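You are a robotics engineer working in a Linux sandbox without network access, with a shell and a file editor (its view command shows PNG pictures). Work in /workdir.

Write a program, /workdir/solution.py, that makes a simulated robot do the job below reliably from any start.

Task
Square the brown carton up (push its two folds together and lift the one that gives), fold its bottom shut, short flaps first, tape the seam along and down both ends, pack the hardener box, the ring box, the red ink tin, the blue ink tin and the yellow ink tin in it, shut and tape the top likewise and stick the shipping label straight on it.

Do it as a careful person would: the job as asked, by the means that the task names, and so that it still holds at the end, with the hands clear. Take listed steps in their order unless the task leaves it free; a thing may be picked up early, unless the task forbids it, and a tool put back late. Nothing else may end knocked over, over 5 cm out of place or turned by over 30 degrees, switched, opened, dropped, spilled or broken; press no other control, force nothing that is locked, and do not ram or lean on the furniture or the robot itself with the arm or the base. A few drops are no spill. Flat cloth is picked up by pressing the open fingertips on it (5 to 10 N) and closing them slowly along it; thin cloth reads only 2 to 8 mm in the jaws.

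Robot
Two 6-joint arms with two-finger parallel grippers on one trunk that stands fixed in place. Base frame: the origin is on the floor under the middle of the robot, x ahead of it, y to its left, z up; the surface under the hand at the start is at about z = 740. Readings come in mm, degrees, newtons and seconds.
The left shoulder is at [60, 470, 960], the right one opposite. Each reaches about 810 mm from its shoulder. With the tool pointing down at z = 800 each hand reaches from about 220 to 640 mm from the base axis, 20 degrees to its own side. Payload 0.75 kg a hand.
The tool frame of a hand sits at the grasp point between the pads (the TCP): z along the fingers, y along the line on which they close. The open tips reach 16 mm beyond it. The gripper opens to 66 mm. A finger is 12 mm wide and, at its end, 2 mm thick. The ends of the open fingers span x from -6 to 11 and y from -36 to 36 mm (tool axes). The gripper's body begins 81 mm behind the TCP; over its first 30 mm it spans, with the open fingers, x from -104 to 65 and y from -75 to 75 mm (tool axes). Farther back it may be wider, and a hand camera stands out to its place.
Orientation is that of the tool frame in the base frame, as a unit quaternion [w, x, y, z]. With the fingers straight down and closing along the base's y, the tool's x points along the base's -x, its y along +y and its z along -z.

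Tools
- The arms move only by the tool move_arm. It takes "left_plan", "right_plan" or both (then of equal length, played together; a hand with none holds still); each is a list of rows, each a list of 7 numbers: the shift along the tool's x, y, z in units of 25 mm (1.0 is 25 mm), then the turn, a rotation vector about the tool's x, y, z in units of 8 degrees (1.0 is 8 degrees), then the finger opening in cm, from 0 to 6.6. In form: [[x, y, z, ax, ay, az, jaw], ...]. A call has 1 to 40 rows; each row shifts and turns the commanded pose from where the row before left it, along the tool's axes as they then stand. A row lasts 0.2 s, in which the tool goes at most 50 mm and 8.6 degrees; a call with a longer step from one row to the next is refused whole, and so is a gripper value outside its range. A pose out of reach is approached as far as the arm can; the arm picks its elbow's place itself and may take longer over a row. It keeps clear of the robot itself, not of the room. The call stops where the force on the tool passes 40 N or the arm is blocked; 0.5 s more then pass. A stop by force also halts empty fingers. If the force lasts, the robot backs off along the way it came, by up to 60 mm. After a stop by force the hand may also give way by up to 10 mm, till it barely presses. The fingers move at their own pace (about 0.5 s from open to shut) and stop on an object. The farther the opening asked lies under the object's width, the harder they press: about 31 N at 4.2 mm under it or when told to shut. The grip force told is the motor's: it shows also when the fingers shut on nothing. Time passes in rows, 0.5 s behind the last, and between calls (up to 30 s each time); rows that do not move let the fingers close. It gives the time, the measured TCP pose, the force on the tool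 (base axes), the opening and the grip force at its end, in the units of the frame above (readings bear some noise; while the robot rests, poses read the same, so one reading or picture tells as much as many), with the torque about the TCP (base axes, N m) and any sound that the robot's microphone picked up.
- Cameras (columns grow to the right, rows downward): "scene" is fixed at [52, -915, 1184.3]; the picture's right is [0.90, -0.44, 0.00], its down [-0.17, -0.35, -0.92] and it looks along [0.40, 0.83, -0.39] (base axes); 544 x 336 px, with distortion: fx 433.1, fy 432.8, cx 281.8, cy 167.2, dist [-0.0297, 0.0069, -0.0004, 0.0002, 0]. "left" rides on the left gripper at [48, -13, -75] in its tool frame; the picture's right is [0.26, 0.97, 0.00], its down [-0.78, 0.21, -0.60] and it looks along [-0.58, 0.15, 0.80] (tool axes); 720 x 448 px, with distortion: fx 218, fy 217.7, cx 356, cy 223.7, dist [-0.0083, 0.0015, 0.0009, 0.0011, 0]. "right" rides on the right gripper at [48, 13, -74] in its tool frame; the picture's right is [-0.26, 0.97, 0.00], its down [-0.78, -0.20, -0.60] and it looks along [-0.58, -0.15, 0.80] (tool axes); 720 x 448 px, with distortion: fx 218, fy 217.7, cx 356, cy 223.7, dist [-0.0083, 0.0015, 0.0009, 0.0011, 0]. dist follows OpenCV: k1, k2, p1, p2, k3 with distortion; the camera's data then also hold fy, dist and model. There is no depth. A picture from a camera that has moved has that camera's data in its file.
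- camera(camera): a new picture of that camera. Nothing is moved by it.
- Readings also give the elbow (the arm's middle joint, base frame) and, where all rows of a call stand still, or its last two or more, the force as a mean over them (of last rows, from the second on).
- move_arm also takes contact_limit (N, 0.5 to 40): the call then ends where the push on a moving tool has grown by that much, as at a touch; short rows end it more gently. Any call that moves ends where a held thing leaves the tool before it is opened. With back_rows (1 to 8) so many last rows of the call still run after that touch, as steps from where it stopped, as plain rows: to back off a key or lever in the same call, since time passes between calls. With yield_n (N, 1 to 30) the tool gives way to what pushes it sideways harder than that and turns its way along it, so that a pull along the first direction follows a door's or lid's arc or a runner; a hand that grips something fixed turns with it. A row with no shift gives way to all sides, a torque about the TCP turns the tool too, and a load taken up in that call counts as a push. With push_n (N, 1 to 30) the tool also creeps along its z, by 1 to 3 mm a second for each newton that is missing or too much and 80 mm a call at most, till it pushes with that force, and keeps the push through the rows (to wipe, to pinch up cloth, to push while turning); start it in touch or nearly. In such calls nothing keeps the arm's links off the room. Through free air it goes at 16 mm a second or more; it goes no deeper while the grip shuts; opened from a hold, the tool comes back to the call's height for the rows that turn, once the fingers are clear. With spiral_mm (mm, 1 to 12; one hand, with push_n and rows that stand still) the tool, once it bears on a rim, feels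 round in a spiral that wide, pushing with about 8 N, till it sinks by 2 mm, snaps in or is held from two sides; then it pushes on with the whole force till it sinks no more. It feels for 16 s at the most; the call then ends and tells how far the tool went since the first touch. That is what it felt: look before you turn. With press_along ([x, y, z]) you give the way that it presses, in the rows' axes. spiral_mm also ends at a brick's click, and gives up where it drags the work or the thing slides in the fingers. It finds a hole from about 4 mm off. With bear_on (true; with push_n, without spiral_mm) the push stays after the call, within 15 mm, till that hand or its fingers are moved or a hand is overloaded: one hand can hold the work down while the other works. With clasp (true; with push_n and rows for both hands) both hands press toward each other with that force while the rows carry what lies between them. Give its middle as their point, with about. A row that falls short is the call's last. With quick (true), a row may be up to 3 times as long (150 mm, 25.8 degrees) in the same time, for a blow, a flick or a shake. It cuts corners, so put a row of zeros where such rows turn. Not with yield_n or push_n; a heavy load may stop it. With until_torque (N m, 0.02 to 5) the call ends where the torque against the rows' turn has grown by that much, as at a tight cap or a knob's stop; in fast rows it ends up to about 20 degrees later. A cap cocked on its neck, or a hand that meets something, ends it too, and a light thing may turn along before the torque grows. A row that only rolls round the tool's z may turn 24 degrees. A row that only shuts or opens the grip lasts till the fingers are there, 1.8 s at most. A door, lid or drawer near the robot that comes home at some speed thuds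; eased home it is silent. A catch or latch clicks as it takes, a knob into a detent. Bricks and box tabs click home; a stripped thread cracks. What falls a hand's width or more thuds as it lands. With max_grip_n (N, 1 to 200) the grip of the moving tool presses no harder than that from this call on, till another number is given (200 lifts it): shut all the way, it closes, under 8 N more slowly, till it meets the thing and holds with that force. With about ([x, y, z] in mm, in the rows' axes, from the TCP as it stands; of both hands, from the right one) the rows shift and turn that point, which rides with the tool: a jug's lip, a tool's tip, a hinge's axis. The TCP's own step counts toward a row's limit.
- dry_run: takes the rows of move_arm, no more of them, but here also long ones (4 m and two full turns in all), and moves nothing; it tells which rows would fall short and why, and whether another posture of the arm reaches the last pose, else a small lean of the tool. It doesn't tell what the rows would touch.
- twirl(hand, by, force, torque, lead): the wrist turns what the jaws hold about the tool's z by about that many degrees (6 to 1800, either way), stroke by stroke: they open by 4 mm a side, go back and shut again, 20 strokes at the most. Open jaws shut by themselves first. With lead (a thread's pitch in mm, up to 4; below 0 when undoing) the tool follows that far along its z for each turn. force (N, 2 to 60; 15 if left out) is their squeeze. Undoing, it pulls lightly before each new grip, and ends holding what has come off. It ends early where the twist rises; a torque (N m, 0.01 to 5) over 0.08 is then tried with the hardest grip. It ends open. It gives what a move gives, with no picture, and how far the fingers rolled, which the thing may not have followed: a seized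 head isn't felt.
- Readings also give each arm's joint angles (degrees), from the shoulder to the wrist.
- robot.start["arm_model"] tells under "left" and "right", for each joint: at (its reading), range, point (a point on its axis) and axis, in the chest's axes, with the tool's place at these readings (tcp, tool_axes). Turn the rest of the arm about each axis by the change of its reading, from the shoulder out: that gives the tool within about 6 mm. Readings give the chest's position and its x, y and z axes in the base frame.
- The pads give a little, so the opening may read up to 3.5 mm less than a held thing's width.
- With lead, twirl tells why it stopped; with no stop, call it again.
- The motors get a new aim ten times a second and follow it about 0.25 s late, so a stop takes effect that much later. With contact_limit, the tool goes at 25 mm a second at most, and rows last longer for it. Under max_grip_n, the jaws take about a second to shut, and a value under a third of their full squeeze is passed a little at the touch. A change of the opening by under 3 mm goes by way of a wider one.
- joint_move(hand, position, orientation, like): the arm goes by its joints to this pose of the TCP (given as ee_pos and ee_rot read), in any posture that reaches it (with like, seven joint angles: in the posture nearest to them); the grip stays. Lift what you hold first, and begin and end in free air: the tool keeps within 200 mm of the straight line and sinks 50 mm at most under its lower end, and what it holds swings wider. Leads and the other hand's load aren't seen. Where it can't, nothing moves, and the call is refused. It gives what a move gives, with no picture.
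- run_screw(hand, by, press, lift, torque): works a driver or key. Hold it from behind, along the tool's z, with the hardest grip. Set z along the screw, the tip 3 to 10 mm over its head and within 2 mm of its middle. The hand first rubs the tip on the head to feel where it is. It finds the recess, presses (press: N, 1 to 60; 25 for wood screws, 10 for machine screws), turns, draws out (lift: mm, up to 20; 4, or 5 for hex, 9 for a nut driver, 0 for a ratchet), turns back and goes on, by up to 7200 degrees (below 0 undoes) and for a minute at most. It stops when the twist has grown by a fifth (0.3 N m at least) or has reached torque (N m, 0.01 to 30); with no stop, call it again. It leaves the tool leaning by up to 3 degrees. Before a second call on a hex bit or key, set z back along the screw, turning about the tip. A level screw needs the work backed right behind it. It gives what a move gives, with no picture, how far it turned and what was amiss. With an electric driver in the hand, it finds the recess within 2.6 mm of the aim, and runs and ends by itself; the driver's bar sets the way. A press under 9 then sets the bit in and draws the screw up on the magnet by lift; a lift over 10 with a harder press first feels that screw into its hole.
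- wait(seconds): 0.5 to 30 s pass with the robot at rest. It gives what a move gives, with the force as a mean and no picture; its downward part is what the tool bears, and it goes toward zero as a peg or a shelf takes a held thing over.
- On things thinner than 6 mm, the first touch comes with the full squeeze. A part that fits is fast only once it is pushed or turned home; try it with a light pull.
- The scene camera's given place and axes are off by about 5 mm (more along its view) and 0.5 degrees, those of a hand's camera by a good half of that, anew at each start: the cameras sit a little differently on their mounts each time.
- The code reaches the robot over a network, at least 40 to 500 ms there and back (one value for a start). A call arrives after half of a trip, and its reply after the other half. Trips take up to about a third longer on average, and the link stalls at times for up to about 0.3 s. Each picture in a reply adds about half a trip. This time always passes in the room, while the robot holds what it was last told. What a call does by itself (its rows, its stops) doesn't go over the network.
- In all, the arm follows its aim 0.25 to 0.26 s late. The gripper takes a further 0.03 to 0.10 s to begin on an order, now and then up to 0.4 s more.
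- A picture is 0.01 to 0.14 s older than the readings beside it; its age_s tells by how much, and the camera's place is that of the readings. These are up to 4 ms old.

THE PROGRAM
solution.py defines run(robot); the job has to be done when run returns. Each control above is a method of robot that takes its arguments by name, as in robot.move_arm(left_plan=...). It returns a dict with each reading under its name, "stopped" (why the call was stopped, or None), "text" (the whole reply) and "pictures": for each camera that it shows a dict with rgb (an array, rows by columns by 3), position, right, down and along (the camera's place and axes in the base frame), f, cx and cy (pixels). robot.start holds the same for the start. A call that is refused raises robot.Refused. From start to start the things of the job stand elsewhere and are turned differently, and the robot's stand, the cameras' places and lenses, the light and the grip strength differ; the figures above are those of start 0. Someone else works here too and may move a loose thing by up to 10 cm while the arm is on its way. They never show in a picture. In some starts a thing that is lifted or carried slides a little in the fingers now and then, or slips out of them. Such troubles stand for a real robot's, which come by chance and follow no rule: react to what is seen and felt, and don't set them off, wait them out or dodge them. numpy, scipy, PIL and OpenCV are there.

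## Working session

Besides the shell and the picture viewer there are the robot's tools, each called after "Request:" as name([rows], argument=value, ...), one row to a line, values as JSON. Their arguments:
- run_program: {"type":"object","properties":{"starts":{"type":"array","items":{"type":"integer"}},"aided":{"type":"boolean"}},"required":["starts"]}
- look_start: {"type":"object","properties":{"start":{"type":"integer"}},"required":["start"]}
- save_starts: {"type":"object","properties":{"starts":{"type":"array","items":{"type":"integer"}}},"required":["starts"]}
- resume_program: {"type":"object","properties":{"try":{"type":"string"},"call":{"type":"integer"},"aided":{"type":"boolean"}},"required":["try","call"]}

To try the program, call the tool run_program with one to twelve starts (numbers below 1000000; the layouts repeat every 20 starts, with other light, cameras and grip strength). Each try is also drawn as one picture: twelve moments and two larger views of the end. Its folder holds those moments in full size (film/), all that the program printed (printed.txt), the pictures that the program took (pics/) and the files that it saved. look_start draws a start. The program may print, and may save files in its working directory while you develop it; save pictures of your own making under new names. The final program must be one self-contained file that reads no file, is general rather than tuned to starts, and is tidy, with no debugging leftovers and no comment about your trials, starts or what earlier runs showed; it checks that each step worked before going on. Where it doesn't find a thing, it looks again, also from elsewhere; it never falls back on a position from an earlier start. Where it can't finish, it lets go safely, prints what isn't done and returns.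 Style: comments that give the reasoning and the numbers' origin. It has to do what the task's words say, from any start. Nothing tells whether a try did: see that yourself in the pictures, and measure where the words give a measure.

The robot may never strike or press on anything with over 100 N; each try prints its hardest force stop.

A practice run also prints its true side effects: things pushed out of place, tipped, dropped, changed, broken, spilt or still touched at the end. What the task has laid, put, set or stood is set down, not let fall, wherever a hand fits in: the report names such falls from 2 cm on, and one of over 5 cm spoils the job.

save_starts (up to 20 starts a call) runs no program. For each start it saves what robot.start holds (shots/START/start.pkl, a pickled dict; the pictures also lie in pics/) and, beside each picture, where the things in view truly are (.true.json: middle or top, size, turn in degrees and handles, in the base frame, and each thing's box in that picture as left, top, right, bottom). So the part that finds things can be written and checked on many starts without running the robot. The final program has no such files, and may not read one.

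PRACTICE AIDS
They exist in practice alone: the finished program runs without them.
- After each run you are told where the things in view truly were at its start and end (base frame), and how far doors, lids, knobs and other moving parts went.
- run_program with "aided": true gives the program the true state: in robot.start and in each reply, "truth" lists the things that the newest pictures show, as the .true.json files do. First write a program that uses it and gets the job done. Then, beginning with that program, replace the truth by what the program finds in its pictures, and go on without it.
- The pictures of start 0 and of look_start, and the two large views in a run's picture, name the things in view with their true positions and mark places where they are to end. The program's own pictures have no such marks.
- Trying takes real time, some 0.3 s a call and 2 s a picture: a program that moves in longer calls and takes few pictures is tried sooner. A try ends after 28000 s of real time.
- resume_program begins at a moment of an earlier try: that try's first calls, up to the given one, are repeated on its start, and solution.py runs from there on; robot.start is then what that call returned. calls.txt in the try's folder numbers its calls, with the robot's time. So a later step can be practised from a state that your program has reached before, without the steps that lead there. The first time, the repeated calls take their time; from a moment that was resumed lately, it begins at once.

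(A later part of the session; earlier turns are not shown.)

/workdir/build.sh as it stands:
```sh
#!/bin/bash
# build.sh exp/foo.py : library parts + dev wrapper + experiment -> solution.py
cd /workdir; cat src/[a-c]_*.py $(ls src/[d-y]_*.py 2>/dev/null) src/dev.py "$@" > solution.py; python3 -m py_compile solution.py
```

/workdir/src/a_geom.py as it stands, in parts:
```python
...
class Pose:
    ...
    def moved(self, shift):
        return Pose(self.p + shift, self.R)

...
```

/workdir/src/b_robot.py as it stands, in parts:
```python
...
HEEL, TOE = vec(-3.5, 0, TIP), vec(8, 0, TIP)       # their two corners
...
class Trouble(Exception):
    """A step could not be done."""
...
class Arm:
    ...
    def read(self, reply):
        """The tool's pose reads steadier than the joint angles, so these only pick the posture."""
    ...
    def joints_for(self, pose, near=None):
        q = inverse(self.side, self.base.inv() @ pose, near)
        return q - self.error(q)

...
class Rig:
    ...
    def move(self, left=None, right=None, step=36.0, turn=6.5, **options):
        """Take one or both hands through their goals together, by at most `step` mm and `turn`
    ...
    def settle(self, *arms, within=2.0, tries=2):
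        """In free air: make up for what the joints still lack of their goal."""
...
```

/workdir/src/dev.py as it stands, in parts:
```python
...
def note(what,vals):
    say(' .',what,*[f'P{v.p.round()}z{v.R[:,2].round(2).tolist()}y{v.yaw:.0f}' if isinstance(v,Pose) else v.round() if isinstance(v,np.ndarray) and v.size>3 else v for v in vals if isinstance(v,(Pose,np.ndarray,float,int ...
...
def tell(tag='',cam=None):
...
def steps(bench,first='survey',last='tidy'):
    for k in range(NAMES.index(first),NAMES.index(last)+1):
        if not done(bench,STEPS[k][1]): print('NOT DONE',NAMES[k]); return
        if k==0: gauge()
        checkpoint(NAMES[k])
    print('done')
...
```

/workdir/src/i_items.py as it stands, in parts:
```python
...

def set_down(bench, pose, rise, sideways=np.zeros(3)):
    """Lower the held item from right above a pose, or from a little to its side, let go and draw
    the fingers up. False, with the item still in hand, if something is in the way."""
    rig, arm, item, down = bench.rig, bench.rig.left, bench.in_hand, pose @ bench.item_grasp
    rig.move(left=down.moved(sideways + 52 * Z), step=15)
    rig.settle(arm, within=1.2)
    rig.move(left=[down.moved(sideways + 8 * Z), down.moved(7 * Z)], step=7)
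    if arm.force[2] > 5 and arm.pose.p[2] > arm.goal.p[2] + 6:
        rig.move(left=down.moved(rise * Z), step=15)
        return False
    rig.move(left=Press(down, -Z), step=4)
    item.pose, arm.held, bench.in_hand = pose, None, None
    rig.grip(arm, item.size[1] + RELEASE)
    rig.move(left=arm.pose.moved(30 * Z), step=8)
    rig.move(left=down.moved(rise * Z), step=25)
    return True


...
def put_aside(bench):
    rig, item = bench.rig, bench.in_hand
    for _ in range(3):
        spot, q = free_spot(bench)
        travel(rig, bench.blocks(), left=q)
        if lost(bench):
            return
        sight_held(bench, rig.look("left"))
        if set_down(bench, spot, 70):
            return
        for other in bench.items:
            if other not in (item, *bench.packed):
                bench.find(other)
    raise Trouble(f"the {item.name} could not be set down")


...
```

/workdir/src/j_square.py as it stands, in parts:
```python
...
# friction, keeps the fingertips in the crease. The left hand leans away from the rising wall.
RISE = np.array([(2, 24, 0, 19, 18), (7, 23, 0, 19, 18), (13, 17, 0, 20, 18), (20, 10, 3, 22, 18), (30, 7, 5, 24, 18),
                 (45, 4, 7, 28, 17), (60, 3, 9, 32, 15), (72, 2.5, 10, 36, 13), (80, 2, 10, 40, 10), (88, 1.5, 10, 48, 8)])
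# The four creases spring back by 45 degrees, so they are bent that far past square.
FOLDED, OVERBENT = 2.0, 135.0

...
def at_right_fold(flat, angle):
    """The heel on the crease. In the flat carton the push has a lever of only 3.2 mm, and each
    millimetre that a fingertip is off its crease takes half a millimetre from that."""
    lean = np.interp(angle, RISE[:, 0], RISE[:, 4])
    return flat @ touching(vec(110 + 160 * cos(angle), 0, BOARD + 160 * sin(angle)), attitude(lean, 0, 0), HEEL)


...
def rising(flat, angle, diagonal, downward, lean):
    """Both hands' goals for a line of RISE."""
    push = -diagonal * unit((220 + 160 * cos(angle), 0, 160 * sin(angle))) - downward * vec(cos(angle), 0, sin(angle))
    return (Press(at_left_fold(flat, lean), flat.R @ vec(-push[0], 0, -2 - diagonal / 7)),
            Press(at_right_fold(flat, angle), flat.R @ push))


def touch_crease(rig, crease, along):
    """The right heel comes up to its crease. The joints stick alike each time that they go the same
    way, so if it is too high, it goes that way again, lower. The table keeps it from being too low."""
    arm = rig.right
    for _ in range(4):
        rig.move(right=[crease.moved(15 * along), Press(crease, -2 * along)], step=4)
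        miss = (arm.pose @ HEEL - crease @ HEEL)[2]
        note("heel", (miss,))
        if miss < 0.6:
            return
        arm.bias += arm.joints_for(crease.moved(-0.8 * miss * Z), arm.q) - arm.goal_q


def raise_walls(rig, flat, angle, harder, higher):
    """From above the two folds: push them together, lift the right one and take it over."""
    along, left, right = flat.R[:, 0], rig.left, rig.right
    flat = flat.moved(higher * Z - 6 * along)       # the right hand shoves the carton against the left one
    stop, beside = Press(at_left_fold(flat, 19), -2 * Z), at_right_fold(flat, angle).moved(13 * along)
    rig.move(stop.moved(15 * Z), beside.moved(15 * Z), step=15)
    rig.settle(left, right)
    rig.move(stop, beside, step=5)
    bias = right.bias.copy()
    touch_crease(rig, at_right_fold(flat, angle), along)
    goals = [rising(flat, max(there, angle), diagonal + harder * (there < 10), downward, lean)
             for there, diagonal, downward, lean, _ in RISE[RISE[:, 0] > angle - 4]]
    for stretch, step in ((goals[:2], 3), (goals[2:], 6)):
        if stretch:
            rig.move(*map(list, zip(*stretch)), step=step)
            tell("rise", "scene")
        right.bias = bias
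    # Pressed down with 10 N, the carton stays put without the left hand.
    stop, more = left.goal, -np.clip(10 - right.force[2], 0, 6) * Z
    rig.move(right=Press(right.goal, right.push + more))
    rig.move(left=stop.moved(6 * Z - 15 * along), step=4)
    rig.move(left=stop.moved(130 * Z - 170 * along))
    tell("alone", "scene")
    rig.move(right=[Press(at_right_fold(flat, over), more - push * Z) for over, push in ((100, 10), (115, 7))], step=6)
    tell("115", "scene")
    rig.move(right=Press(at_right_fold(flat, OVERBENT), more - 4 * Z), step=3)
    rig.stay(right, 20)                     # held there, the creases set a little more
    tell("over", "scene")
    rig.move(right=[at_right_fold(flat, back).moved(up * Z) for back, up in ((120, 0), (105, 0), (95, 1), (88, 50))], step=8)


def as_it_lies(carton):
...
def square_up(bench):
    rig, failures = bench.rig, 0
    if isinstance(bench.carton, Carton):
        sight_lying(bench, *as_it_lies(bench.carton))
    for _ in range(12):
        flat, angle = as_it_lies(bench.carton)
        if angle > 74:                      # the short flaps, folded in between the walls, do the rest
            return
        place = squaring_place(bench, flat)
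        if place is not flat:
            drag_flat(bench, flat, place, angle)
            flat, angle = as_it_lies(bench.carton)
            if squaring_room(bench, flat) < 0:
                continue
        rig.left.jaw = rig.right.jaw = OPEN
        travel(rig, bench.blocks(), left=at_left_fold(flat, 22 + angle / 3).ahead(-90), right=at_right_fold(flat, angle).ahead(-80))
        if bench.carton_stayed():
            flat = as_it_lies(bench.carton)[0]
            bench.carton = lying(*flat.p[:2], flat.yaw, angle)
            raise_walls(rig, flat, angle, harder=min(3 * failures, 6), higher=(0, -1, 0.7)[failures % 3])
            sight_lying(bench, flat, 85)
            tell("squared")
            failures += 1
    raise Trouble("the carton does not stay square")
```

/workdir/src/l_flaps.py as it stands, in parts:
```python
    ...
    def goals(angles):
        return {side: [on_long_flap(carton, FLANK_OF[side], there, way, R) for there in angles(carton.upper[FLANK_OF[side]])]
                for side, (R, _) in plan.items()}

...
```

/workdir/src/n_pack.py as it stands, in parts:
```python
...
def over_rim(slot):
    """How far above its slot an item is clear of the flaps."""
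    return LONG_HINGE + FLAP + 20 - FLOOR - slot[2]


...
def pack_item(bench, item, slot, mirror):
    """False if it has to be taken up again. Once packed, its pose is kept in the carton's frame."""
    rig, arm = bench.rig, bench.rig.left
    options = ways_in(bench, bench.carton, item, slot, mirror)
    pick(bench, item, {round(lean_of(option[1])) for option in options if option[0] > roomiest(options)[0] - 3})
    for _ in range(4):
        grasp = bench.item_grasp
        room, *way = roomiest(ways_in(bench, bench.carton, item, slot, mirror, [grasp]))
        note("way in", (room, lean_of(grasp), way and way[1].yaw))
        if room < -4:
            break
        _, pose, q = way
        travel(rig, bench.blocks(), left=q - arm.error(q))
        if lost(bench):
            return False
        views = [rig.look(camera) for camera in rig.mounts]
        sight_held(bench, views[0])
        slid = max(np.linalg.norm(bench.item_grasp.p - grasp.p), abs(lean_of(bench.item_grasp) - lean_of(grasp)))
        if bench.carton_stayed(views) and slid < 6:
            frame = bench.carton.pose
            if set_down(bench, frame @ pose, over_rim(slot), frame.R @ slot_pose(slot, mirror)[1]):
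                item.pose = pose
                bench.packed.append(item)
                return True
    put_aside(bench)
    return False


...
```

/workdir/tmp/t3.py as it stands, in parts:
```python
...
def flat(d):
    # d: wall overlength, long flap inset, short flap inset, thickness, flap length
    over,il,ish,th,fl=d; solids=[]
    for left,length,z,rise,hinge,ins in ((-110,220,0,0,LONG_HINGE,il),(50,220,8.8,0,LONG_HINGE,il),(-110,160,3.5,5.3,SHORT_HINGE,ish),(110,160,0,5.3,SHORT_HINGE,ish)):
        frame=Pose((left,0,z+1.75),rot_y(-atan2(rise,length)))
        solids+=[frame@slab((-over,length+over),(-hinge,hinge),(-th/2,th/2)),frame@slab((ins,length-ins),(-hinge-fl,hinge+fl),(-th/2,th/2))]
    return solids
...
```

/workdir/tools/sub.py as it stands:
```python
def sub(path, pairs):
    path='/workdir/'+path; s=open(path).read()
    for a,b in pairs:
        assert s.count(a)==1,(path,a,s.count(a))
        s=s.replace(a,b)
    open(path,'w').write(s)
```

```bash
cd /workdir && cp -r src keep/src_082 && cat > tmp/e.py <<'EOF'
exec(open('tools/sub.py').read())
sub('src/i_items.py', [
('def set_down(bench, pose, rise, sideways=np.zeros(3)):', 'def set_down(bench, pose, sideways=np.zeros(3)):'),
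('''let go and draw
    the fingers up. False''', '''let go and go
    back the same way. False'''),
('''    rig.move(left=down.moved(sideways + 52 * Z), step=15)
    rig.settle(arm, within=1.2)
''', '''    way_back = [down.moved(sideways + 52 * Z), arm.goal]
    rig.move(left=way_back[0], step=15)
    rig.settle(arm, within=1.2)
'''),
('''        rig.move(left=down.moved(rise * Z), step=15)
''', '''        rig.move(left=way_back, step=15)
'''),
('''    rig.move(left=down.moved(rise * Z), step=25)
''', '''    rig.move(left=way_back, step=25)
'''),
('set_down(bench, spot, 70)', 'set_down(bench, spot)'),
])
sub('src/n_pack.py', [('frame @ pose, over_rim(slot), frame.R', 'frame @ pose, frame.R')])
sub('src/j_square.py', [
('''RISE = np.array([(2, 24, 0, 19, 18), (7, 23, 0, 19, 18), (13, 17, 0, 20, 18), (20, 10, 3, 22, 18), (30, 7, 5, 24, 18),
                 (45, 4, 7, 28, 17), (60, 3, 9, 32, 15), (72, 2.5, 10, 36, 13), (80, 2, 10, 40, 10), (88, 1.5, 10, 48, 8)])
''', '''RISE = np.array([(2, 24, 0, 19, 18), (7, 23, 0, 19, 18), (13, 17, 0, 20, 18), (20, 10, 3, 22, 18),
                 (30, 7, 5, 24, 18), (38, 5.4, 6, 26, 17.5), (45, 4, 7, 28, 17), (60, 3, 9, 32, 15),
                 (72, 2.5, 10, 36, 13), (80, 2, 10, 40, 10), (88, 1.5, 10, 48, 8)])
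'''),
('''so if it is too high, it goes that way again, lower. The table keeps it from being too low."""
    arm = rig.right
    for _ in range(4):''', '''so if it is off, it goes that way again, lower or higher. Too high, it would slip over the
    fold; too low only takes more force, which is put up with after two tries."""
    arm = rig.right
    for tries in range(5):'''),
('if miss < 0.6:', 'if miss < 0.6 and (miss > -1.4 or tries > 1):'),
('''def raise_walls(rig, flat, angle, harder, higher):
    """From above the two folds: push them together, lift the right one and take it over."""
    along, left, right = flat.R[:, 0], rig.left, rig.right
''', '''def raise_walls(rig, flat, angle, harder, higher):
    """From above the two folds: push them together, lift the right one and take it over."""
    along, left, right = flat.R[:, 0], rig.left, rig.right

    def follow(goals, step):
        """Gives how far apart the folds are then."""
        if goals and rig.move(*map(list, zip(*goals)), step=step):
            raise Trouble("the carton jams as it is opened")
        tell("rise", "scene")
        return np.linalg.norm(right.pose @ HEEL - left.pose @ HEEL)

'''),
('''    for stretch, step in ((goals[:2], 3), (goals[2:], 6)):
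        if stretch:
            rig.move(*map(list, zip(*stretch)), step=step)
            tell("rise", "scene")
        right.bias = bias
''', '''    apart, right.bias = follow(goals[:2], 3), bias
    closer = apart - follow(goals[2:6], 6)
    note("closer", (closer,))
    # By 38 degrees the folds come 19 mm closer. If not, the carton has risen whole, like a board.
    if closer < 8:
        follow(goals[4::-1], 6)
        rig.move([stop, stop.moved(60 * Z - 20 * along)], [beside, beside.moved(60 * Z)], step=8)
        return
    follow(goals[6:], 6)
'''),
])
EOF
python3 tmp/e.py; cat exp/sq.py; sed -n 1,140p src/dev.py
```

```text
def main(bench): steps(bench,'survey','square')


import pickle as _pk, time as _tm
class Logged:
    """Development wrapper: logs every call."""
    def __init__(self, robot, base=0):
        self._r=robot; self.start=robot.start; self.Refused=robot.Refused; self.n=base; self.log=[]; self.truth={}
        self._take(robot.start); self.last=robot.start; self.t0=_tm.time(); self.time=robot.start.get('time',0)
    def _take(self,r):
        if r.get('pictures'): self.fresh=r.get('truth',[])
        for t in r.get('truth',[]):
            self.truth[t['name']]=dict(t,n=self.n) if r.get('pictures') or t['name'] not in self.truth else self.truth[t['name']]
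    def __getattr__(self,name):
        f=getattr(self._r,name)
        def call(**kw):
            self.n+=1
            r=f(**kw); self._take(r); self.last=r; self.time=r.get('time',self.time)
            e={k:v for k,v in r.items() if k!='pictures'}
            e['pictures']={}
            for c,p in r.get('pictures',{}).items():
                fn=f'c{self.n:03d}_{c}.png'
                if not MOCK: cv2.imwrite(fn,p['rgb'][:,:,::-1])
                e['pictures'][c]={**{k:v for k,v in p.items() if k!='rgb'},'file':fn}
            self.log.append(dict(n=self.n,call=name,kw=kw,reply=e,wall=_tm.time()-self.t0))
            for ln in r.get('text','').split('\n'):
                if 'out of reach' in ln: say(ln[:200])
            if r.get('stopped'): say('stopped:',r['stopped'])
            if r.get('heard'): say('heard',r['heard'])
            return r
        return call
    def dump(self):
        _pk.dump(dict(start={k:v for k,v in self.start.items()},log=self.log),open('log.pkl','wb'))
np.set_printoptions(precision=1,suppress=True,linewidth=200)
DEV={}; MOCK=False; RESUME=None
def say(*a):
    r=DEV['rig'].robot; ln=' '.join([f'[{r.n} {r.time:.0f}s]',*[('%.2f'%x if isinstance(x,float) else str(x)) for x in a]])
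    if MOCK: print(ln)
    else: open('dev.txt','a').write(ln+'\n')
def note(what,vals):
    say(' .',what,*[f'P{v.p.round()}z{v.R[:,2].round(2).tolist()}y{v.yaw:.0f}' if isinstance(v,Pose) else v.round() if isinstance(v,np.ndarray) and v.size>3 else v for v in vals if isinstance(v,(Pose,np.ndarray,float,int,str))])
def checkpoint(name):
    rig,bench=DEV['rig'],DEV['bench']; r=rig.robot
    if r.truth and r.log and r.log[-1]['call']!='move_arm': rig.stay(rig.left)
    memo={}
    def enc(o):
        if isinstance(o,(View,Logged)): return None
        if isinstance(o,dict): return {k:enc(v) for k,v in o.items()}
        if isinstance(o,(list,tuple)): return type(o)(enc(v) for v in o)
        if type(o).__name__ in globals() and hasattr(o,'__dict__'):
            if id(o) not in memo: memo[id(o)]=m={'__class__':type(o).__name__}; m.update(enc(o.__dict__))
            return memo[id(o)]
        return o
    _pk.dump(dict(n=r.n,truth=r.truth,dev=enc(DEV)),open(f'ck_{name}.pkl','wb'))
    say(f'CHECKPOINT {name} wall={_tm.time()-r.t0:.0f}')
def thaw(path):
    d=_pk.load(open('/workdir/runs/'+path,'rb')); memo={}
    def dec(o):
        if isinstance(o,dict) and '__class__' in o:
            if id(o) not in memo:
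                memo[id(o)]=x=object.__new__(globals()[o['__class__']]); x.__dict__.update({k:dec(v) for k,v in o.items() if k!='__class__'})
            return memo[id(o)]
        if isinstance(o,dict): return {k:dec(v) for k,v in o.items()}
        if isinstance(o,(list,tuple)): return type(o)(dec(v) for v in o)
        return o
    return d,dec(d['dev'])
def gauge():
    T=DEV['rig'].robot.truth
    if 'brown carton back wall' in T:
        t=T['brown carton']; b=T['brown carton back wall']
        DEV['G']=DEV['bench'].carton.pose@Pose([1.3,0,0])@on_table(*t['centre'][:2],atan2(b['pivot'][1]-t['centre'][1],b['pivot'][0]-t['centre'][0])).inv()
def tell(tag='',cam=None):
    if MOCK: return
    rig=DEV['rig']; r=rig.robot
    for c in (cam or '').split() if r.truth else (): rig.look(c)
    T=r.truth; s=tag+':'
    for a in rig.arms.values(): s+=f' {a.side[0].upper()} err{a.pose.p-a.goal.p} F{a.force.round()} w{a.width:.0f}'
    def now(n):
        n='brown carton '+n
        return ('%.0f'%T[n]['now']+('' if r.n-T[n].get('n',0)<4 else '?')) if n in T else '-'
    if 'G' in DEV and 'brown carton left wall' in T:
        a,b=[DEV['G']@vec(*T[f'brown carton {k} wall']['centre']) for k in SIDES]
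        s+=f" | C{((a+b)/2).round()} y{atan2(*(b-a)[1::-1]):.1f}"
        s+=' W '+now('left wall')+'/'+now('right wall')+' B '+' '.join(now(k+' bottom flap') for k in ('left','right','front','back'))+' T '+' '.join(now(k+' top flap') for k in ('left','right','front','back'))
    say(s)
def run(robot):
    if RESUME:
        d,dev=thaw(RESUME); DEV.update(dev); rig=DEV['rig']; rig.robot=Logged(robot,d['n']); rig.robot.truth={**d['truth'],**rig.robot.truth}
    else:
        DEV['rig']=rig=Rig(Logged(robot)); DEV['bench']=Bench(rig)
    b=DEV['bench']; fresh=Bench(rig)
    for t,f in zip([b.gun,b.feeder,b.leaflet,*b.items],[fresh.gun,fresh.feeder,fresh.leaflet,*fresh.items]): vars(t).update({k:v for k,v in vars(f).items() if k!='pose'})
    b.gun.__class__=TapeGun
    for k,v in vars(fresh).items(): vars(b).setdefault(k,v)
    try: main(DEV['bench'])
    except Exception:
        import traceback; tb='\n'.join(l for l in traceback.format_exc().split('\n') if not l.startswith('    '))[-600:]; MOCK or print(tb); say(tb)
    finally: rig.robot.dump()
def gshow(tag,cams='scene'):
    tell(tag,cams)
    if MOCK: return
    rig=DEV['rig']; b=DEV['bench']; g=rig.robot.truth.get('red tape gun'); P=(rig.right.pose@b.gun_grip.inv()).moved(b.gun_shift)
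    say('      roller',b.carton.pose.inv()@(P@ROLLER),'gun err',g and P.inv()@(DEV['G']@vec(*g['centre']))-vec(-141.5,47,29),[t for t in rig.robot.fresh if 'tape' in t['name'] and 'gun' not in t['name']] or '')
def ishow(item=None):
    if MOCK: return
    r=DEV['rig'].robot; b=DEV['bench']; T=r.truth
    if 'G' not in DEV: return
    a,c=[DEV['G']@vec(*T[f'brown carton {k} wall']['centre']) for k in SIDES]; C=Pose((a+c)/2,rot_z(wrap(atan2(*(c-a)[1::-1]),180)))
    seen={}
    for e in r.log[-3:]:
        for t in e['reply'].get('truth',[]) if e['reply']['pictures'] else []:
            if 'centre' not in t: continue
            p=C.inv()@(DEV['G']@vec(*t['centre']))
            if 'carton' not in t['name'] and abs(p[0])<130 and abs(p[1])<100: seen[tuple(p.round())]=f"{t['name'][:4]}{p.round()}t{t.get('tilt')}"
    say('   true',*seen.values())
def lshow(tag,cams='left right scene'):
    tell(tag,cams)
    if MOCK or 'G' not in DEV: return
    rig=DEV['rig']; b=DEV['bench']; g=rig.robot.truth.get('shipping label'); p=DEV['G']@vec(*g['centre'])
    say('      label',rig.robot.n-g['n'],'in carton',b.carton.pose.inv()@p,'in tool',rig.left.pose.inv()@p,{k:v for k,v in g.items() if k not in('name','n','centre')})
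def trace():
    import traceback; tb=traceback.format_exc(); say('TROUBLE line ',' '.join(re.findall(r'in (\w+)\n',tb)),tb.strip().split('\n')[-1])
NAMES='survey clear square stood short long taped upright flared packed short2 long2 taped2 label pressed tidy'.split()
def steps(bench,first='survey',last='tidy'):
    for k in range(NAMES.index(first),NAMES.index(last)+1):
        if not done(bench,STEPS[k][1]): print('NOT DONE',NAMES[k]); return
        if k==0: gauge()
        checkpoint(NAMES[k])
    print('done')
def cshow(tag,want=None,cam='scene'):
    """true pose of the carton against a wanted one"""
    if MOCK: return
    rig=DEV['rig']; rig.look(cam); T={t['name']:t for t in rig.robot.fresh}
    P={k[13:]:DEV['G']@vec(*t['centre']) for k,t in T.items() if k.startswith('brown carton') and 'centre' in t}
    s=tag
    for a in rig.arms.values(): s+=f' {a.side[0].upper()} err{a.pose.p-a.goal.p} rot{rotvec(a.goal.R.T@a.pose.R).round()} F{a.force.round()}'
    for w in ('right','back','left','front'):
        if w+' top flap' in P and w+' bottom flap' in P:
            d=P[w+' bottom flap']-P[w+' top flap']; s+=f' axis el {atan2(d[2],np.hypot(*d[:2])):.0f}'; break
    if want: s+=f' (want {np.degrees(np.arcsin(want.pose.R[2,2])):.0f})'+''.join(f' {w[0]}{(want.pose.inv()@P[w+" wall"]).round()}' for w in ('left','right','back') if w+' wall' in P)
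    say(s,'W',*[T[k]['now'] for k in ('brown carton right wall',) if k in T])
```

```bash
cd /workdir && cat > exp/pl.py <<'EOF'
RESUME='082_start36/ck_clear.pkl'
def main(bench):
    global raise_walls
    rw=raise_walls; n=[0]
    def raise_walls(rig,flat,angle,harder,higher):
        n[0]+=1
        return rw(rig,flat,angle,harder,-3 if n[0]==1 else higher)
    steps(bench,'square','square')
EOF
./build.sh exp/pl.py
```

```text
(no output)
```

Request:
resume_program(try="082_start36", call=96)

```text
start 36: the program ran to its end; ended at 293 s after 73 calls; force stops 0; side effects: none; picture: runs/083_start36/film.png
truly, at the start (base frame, mm): brown carton middle [330.0, -170.0, 742.0], turned -90.0 degrees; hardener box middle [370.0, 192.0, 756.0], turned 105.0 degrees; brown carton inside top [285.0, -170.0, 823.0], turned -90.0 degrees; ring box middle [361.0, -20.0, 752.0], turned 10.0 degrees; ink tin middle [222.0, 5.0, 760.0], turned -2.0 degrees; ink tin middle [228.0, 90.0, 760.0], turned -2.0 degrees; ink tin middle [259.0, 260.0, 760.0], turned -158.0 degrees; shipping label middle [470.0, 60.0, 815.0], turned -90.0 degrees; brown carton left wall middle [330.0, -140.0, 748.0], turned to 2.0 degrees (shut 90.0, open 0.0); brown carton left bottom flap middle [243.0, -140.0, 748.0], turned to 0.0 degrees (shut 90.0, open 0.0); label feeder middle [496.0, 60.0, 777.0], turned -90.0 degrees; brown carton front bottom flap middle [239.0, -170.0, 742.0], turned to 0.0 degrees (shut 90.0, open 0.0); brown carton left top flap middle [417.0, -140.0, 748.0], turned to 0.0 degrees (shut 90.0, open 0.0); brown carton front top flap middle [421.0, -170.0, 742.0], turned to 0.0 degrees (shut 90.0, open 0.0); brown carton back wall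 middle [330.0, -330.0, 751.0], turned to 178.0 degrees (shut 90.0, open 0.0); brown carton back bottom flap middle [239.0, -330.0, 751.0], turned to 0.0 degrees (shut 90.0, open 0.0)
truly, at the end (base frame, mm): brown carton middle [325.0, -181.0, 742.0], turned -91.0 degrees; hardener box middle [430.0, 356.0, 756.0], turned 106.0 degrees; ring box middle [548.0, 310.0, 752.0], turned 10.0 degrees; ink tin middle [462.0, 220.0, 760.0], turned -2.0 degrees; ink tin middle [342.0, 325.0, 760.0], turned -2.0 degrees; ink tin middle [259.0, 260.0, 760.0], turned -158.0 degrees; shipping label middle [470.0, 60.0, 815.0], turned -90.0 degrees; brown carton back bottom flap middle [234.0, -177.0, 905.0], turned to 0.0 degrees (shut 90.0, open 0.0); brown carton left bottom flap middle [240.0, -66.0, 824.0], turned to -0.1 degrees (shut 90.0, open 0.0); brown carton back wall middle [325.0, -179.0, 905.0], turned to 89.4 degrees (shut 90.0, open 0.0); brown carton left wall middle [328.0, -68.0, 824.0], turned to 90.6 degrees (shut 90.0, open 0.0); brown carton right wall middle [323.0, -292.0, 824.0], turned to 90.6 degrees (shut 90.0, open 0.0); brown carton right top flap middle [410.0, -294.0, 824.0], turned to 0.0 degrees (shut 90.0, open 0.0); brown carton right bottom flap middle [235.0, -290.0, 824.0], turned to 0.3 degrees (shut 90.0, open 0.0); brown carton back top flap middle [416.0, -181.0, 906.0], turned to -1.2 degrees (shut 90.0, open 0.0); brown carton left top flap middle [415.0, -71.0, 824.0], turned to 1.3 degrees (shut 90.0, open 0.0)
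truly, parts that move: brown carton left wall turns from 90 (shut) to 0 (open) degrees: 2 at the start, 2 to 135 on the way, 90.6 at the end; brown carton left bottom flap turns from 90 (shut) to 0 (open) degrees: 0 at the start, -0.1 to 0 on the way, -0.1 at the end; brown carton front bottom flap turns from 90 (shut) to 0 (open) degrees: 0 at the start, 0 to 0.4 on the way, 0.3 at the end; brown carton left top flap turns from 90 (shut) to 0 (open) degrees: 0 at the start, 0 to 1.3 on the way, 1.3 at the end; brown carton front top flap turns from 90 (shut) to 0 (open) degrees: 0 at the start, 0 to 0.1 on the way, 0.1 at the end; brown carton back wall turns from 90 (shut) to 0 (open) degrees: 178 at the start, 45 to 178 on the way, 89.4 at the end; brown carton back bottom flap turns from 90 (shut) to 0 (open) degrees: 0 at the start, 0 to 0 on the way, 0 at the end; brown carton back top flap turns from 90 (shut) to 0 (open) degrees: 0 at the start, -1.2 to 0 on the way, -1.2 at the end
done
```

```bash
cd /workdir && grep -E "heel|rise|closer|squared|carton [0-9]|stopped|heard|square the" runs/083_start36/dev.txt | cut -c1-170
```

```text
[96 153s]  . square the carton up 4.02 P[ 330. -171.  740.]z[0.0, 0.0, 1.0]y-90
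[100 159s]  . carton 0.80 [-0.2  1.5  0. ]
[105 167s]  . heel -0.06
[106 169s] rise: L err[1.2 0.  2.8] F[-1. 24.  9.] w65 R err[ 0.3  4.1 -1.3] F[  1. -19.  -4.] w66
[107 173s] rise: L err[3.6 1.5 2.8] F[ 1. 11.  7.] w64 R err[  2.1 -15.2  -0.6] F[ -2. -20.   1.] w66
[107 173s]  . closer 0.06
[108 178s] rise: L err[3.4 0.2 3. ] F[-2. 30.  9.] w64 R err[ 1.   5.1 -0.4] F[ -1. -19.   4.] w66
[113 184s]  . carton 0.15 [ 330. -163.  -92.   87.]
[113 184s]  . carton 0.97 [ 331. -163.  -90.    2.]
[113 184s] squared: L err[-1.8 -0.  -2.4] F[ 2. -3.  1.] w64 R err[-1.  -7.2 -2.5] F[ 1.  1. -2.] w66
[113 184s]  . square the carton up 1.24 P[ 320. -180.  740.]z[0.0, 0.0, 1.0]y-90
[127 205s]  . carton 0.97 [ 329. -179.  -92.    2.]
[136 221s]  . heel -1.49
[137 224s]  . heel -0.50
[138 226s] rise: L err[-0.9  0.   0.8] F[ 1. 23.  6.] w66 R err[-2.   4.3  0.3] F[ -0. -19.  -3.] w66
[139 230s] rise: L err[1.9 2.  0.9] F[3. 8. 5.] w66 R err[ -1.8 -14.4  -1.8] F[ -4. -19.   1.] w66
[139 230s]  . closer -0.07
[140 235s] rise: L err[ 2.1 -0.   0.8] F[ 1. 26.  7.] w66 R err[-2.6  5.  -2. ] F[ -3. -21.   5.] w66
[145 241s]  . carton 0.15 [ 328. -178.  -92.   83.]
[145 241s]  . carton 0.97 [ 328. -177.  -90.    2.]
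[145 241s] squared: L err[-1.1  0.5 -1.7] F[ 2. -4.  2.] w66 R err[-4.  -7.7 -5.8] F[ 1.  1. -3.] w66
[145 241s]  . square the carton up 7.44 P[ 328. -177.  740.]z[0.0, 0.0, 1.0]y-90
[154 253s]  . heel -1.50
[155 255s]  . heel 0.60
[156 258s] rise: L err[-1.4 -1.5 -0.8] F[ 2. 26.  4.] w66 R err[-1.4  3.2  1.3] F[  2. -22.  -2.] w66
[157 262s] rise: L err[-3.9 -3.4 -0.8] F[4. 1. 1.] w66 R err[-0.4 -0.1  0.5] F[ 1. -6. -1.] w66
[157 262s]  . closer 18.19
[158 268s] rise: L err[-3.6 -0.8 -0.1] F[-1.  3.  5.] w66 R err[-0.2 -5.  -0.2] F[-4. -5.  9.] w66
[169 292s]  . carton 0.90 [ 325. -183.  -91.   91.]
[169 292s] squared: L err[-2.7  1.6 -2.6] F[ 1.  0. -2.] w66 R err[-6.5 -8.3 -3.5] F[3. 0. 1.] w66
```

```bash
cd /workdir && cat > tmp/e.py <<'EOF'
exec(open('tools/sub.py').read())
sub('src/j_square.py', [
('''so if it is off, it goes that way again, lower or higher. Too high, it would slip over the
    fold; too low only takes more force, which is put up with after two tries."""
    arm = rig.right
    for tries in range(5):''', '''so if it is off, it goes that way again, lower or higher. Gives how much too high it is.
    Too high is the worse, since it may then slip over the fold."""
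    arm = rig.right
    for _ in range(5):'''),
('''        if miss < 0.6 and (miss > -1.4 or tries > 1):
            return
        arm.bias += arm.joints_for(crease.moved(-0.8 * miss * Z), arm.q) - arm.goal_q
''', '''        if -1.1 < miss < 0.6:
            break
        arm.bias += arm.joints_for(crease.moved(-0.7 * (miss + 0.2) * Z), arm.q) - arm.goal_q
    return miss
'''),
('''push them together, lift the right one and take it over."""''', '''push them together, lift the right one and take it over.
    Gives how far above its crease the right heel was read to be."""'''),
('''    touch_crease(rig, at_right_fold(flat, angle), along)
''', '''    height = higher + touch_crease(rig, at_right_fold(flat, angle), along)
'''),
('''        follow(goals[4::-1], 6)
''', '''        follow([rising(flat, max(there, angle), 10, 0, 19) for there in (30, 20, 10, 0)], 6)
'''),
('''step=8)
        return
    follow(goals[6:], 6)''', '''step=8)
        return height
    follow(goals[6:], 6)'''),
('''(88, 50))], step=8)
''', '''(88, 50))], step=8)
    return height
'''),
('rig, failures = bench.rig, 0', 'rig, harder, higher = bench.rig, 0, 0'),
('''            raise_walls(rig, flat, angle, harder=min(3 * failures, 6), higher=(0, -1, 0.7)[failures % 3])
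''', '''            height = raise_walls(rig, flat, angle, harder, higher)
'''),
('''            failures += 1
''', '''            # The heights read are good to a millimetre, so a further try errs the other way.
            harder, higher = min(harder + 3, 6), 1 if height < -0.2 else -1
'''),
])
EOF
python3 tmp/e.py; awk -F'[][ ]' '$2>=228 && $2<=330' runs/082_start51/dev.txt | grep -v -E " \. (work|look)" | cut -c1-190 | head -70
```

```text
[228 423s]  . carton 0.79 [367. -68. -29.  -0.  90.  90.  51.  47.]
[228 423s] seen: L err[-3.3  2.5  4.3] F[ 2. -3.  2.] w66 R err[-0.4 -1.4  4.4] F[-1.  1. -2.] w66
[228 423s] CHECKPOINT long wall=360
[231 429s]  . tape gun 0.75 [ 1.5 -1.7  0. ]
[240 443s]  . gun in hand 0.90 [-203.6   33.6   17.8] 50.60 [140.   32.5 148.6] [0. 0. 0.]
[245 456s]  . carton still 0.77 [ 0.3 -2.9  0.6]
[256 467s]  . gun in hand 0.77 [-203.6   33.4   17.9] 50.85 [139.2  31.6 149.5] [-1.3 -5.1  1.3]
[257 470s] [132.  -2.  87.]: L err[ 0.7 -0.7  0.5] F[-2.  2. 20.] w65 R err[ 2.5 -5.9 -1.7] F[ 5.  3. -3.] w22
[260 475s] heard rip
[260 475s] [126.  -2.  87.]: L err[ 0.5 -0.8  0.4] F[-2.  1. 22.] w65 R err[-0.2 -0.2  2.9] F[ 1. -5. -6.] w24
[261 479s] heard rip, rip
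[261 479s] [126.  39.  83.]: L err[ 0.4 -0.9  0.5] F[-2.  2. 21.] w65 R err[ 2.4 -2.8 -4.3] F[ 6. -4. -8.] w23
[262 480s] [128.  39.  83.]: L err[ 0.4 -0.9  0.5] F[-1.  2. 21.] w65 R err[-1.2  1.6 -1. ] F[ 8.  6. -1.] w22
[263 484s] [102.  74.  78.]: L err[ 0.5 -0.9  0.4] F[-1.  2. 19.] w65 R err[ 0.4 -0.9 -0.5] F[ 6.  5. -0.] w22
[266 484s]  . gun in hand 0.84 [-207.1   34.    18.2] 50.72 [141.9  33.9 151.5] [ 1.4 -4.8  1.3]
[267 487s] [102.  70.  78.]: L err[ 0.5 -0.9  0.4] F[-2.  2. 20.] w65 R err[ 0.7 -1.4 -0.1] F[ 6.  5. -1.] w22
[268 491s] heard rip, rip, rip
[268 491s] [15. 64. 78.]: L err[ 0.6 -1.   0.4] F[-2.  2. 20.] w65 R err[ 3.  -2.7 -2.1] F[4. 4. 6.] w22
[269 496s] heard rip
[272 499s]  . gun in hand 0.82 [-207.7   34.5   19.7] 48.17 [148.2  33.3 146.3] [ 1.4 -4.8  1.3]
[273 506s] heard rip, rip, rip, rip
[273 506s] [-108.   64.   66.]: L err[ 0.7 -1.2 -0.4] F[ 1.  0. 22.] w65 R err[ 2.   0.1 -5.2] F[ 1. -5.  1.] w22
[274 513s] [-134.   66.   34.]: L err[ 0.6 -1.3 -0.4] F[ 1.  1. 22.] w65 R err[-1.5  0.7 -3.6] F[ 4. -8. -6.] w22
[276 513s]  . gun in hand 0.70 [-211.    32.2   23.2] 45.32 [154.8  34.4 143. ] [-0.7 -4.5  3.5]
[277 516s] [-132.   32.   34.]: L err[ 0.6 -1.3 -0.4] F[ 2.  1. 22.] w65 R err[-1.2  1.9 -7.6] F[-1.  8. -3.] w22
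[280 520s] [-126.   32.   34.]: L err[ 0.7 -1.4 -0.4] F[ 0.  1. 21.] w65 R err[ 2.2 -0.6  3.5] F[-5.  4. -3.] w23
[281 524s] [-126.  -12.   34.]: L err[ 0.8 -1.5 -0.4] F[ 0.  1. 21.] w65 R err[ 3.3 -0.   4.6] F[-4.  1. -2.] w23
[282 526s] [-128.  -12.   34.]: L err[ 0.7 -1.5 -0.4] F[-1.  1. 23.] w65 R err[ 4.5  0.3 -1. ] F[-2.  8. -5.] w23
[283 528s] [-132.   29.   34.]: L err[ 0.7 -1.5 -0.4] F[-0.  1. 21.] w65 R err[-0.7  0.3 -1.5] F[ 1.  0. -7.] w23
[284 530s] [-126.   29.   34.]: L err[ 0.9 -1.6 -0.4] F[ 1.  1. 20.] w65 R err[ 3.4 -0.   1.4] F[-5.  3. -3.] w24
[285 534s] [-126.  -21.   34.]: L err[ 1.  -1.6 -0.4] F[ 1.  0. 20.] w65 R err[ 4.  -0.   5.5] F[-6.  4. -1.] w24
[286 536s] heard snap
[286 536s] [-128.  -21.   34.]: L err[ 0.9 -1.6 -0.4] F[-0.  2. 20.] w65 R err[ 4.2 -0.3  0.2] F[-2.  8. -5.] w24
[287 539s] [-132.   27.   34.]: L err[ 0.9 -1.6 -0.4] F[ 0.  1. 20.] w65 R err[-0.2 -1.1 -1. ] F[ 0.  0. -7.] w24
[288 541s] [-126.   27.   34.]: L err[ 1.3 -1.9 -0.3] F[ 0. -0. 20.] w65 R err[ 4.8 -0.2  3.1] F[-7.  5. -2.] w24
[289 546s] [-126.  -28.   34.]: L err[ 1.6 -1.9 -0.3] F[ 0.  0. 19.] w65 R err[ 3.8 -1.   5.5] F[-8.  5. -1.] w25
[290 548s] [-128.  -28.   34.]: L err[ 1.5 -1.9 -0.3] F[ 0.  0. 21.] w65 R err[ 3.4  0.3 -0.1] F[-1.  9. -5.] w24
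[291 554s] [-186.  119.   80.]: L err[ 1.5 -1.9 -0.2] F[ 0.  1. 20.] w65 R err[-7.3 -4.1  9.6] F[ -2.  -7. -10.] w23
[298 575s]  . gun in hand 0.85 [-211.5   34.2   15.1] 53.84 [138.7  32.5 160.8] [-0.7 -4.5  3.5]
[300 581s] gun down: L err[ 5.8 -0.1  5.5] F[ 3. -2. -0.] w66 R err[2.1 1.8 2.1] F[-7.  2. 11.] w22
[304 585s]  . tape gun 0.74 [1.4 5.6 0. ]
[309 593s]  . carton 0.89 [367. -71. -29.  -0.  90.  90.  87.  87.]
[309 593s] seen: L err[-0.3  2.4  3.6] F[ 2. -3.  2.] w66 R err[ 0.8 -4.7  2.2] F[-1. -0. -3.] w66
[309 593s]  . tape left 0.59 [66. 67. 67. 69. 69. 69. 69. 71. 71. 69. 65. 61. 57.]
[309 593s]  . tape right 0.81 [80. 77. 77. 77. 75. 75. 71. 73. 71. 72. 69. 67. 65.]
[309 593s]  . tape scene 0.37 [69. 70. 68. 71. 67. 67. 69. 67. 70. 69. 70. 68. 70.]
[311 597s]  . tape left 0.81 [2. 1. 3. 3. 4. 1. 2. 3. 3. 3.]
[312 597s]  . tape right 0.82 [31. 34. 31. 30. 30. 28. 27. 29. 31. 30.]
[315 602s]  . tape gun 0.75 [0.1 0.  0. ]
[323 615s]  . gun in hand 0.90 [-204.8   33.6   16.1] 50.22 [142.7  32.8 147.7] [-0.7 -4.5  3.5]
[328 629s]  . carton still 0.86 [ 1.4 -2.6  0.8]
```

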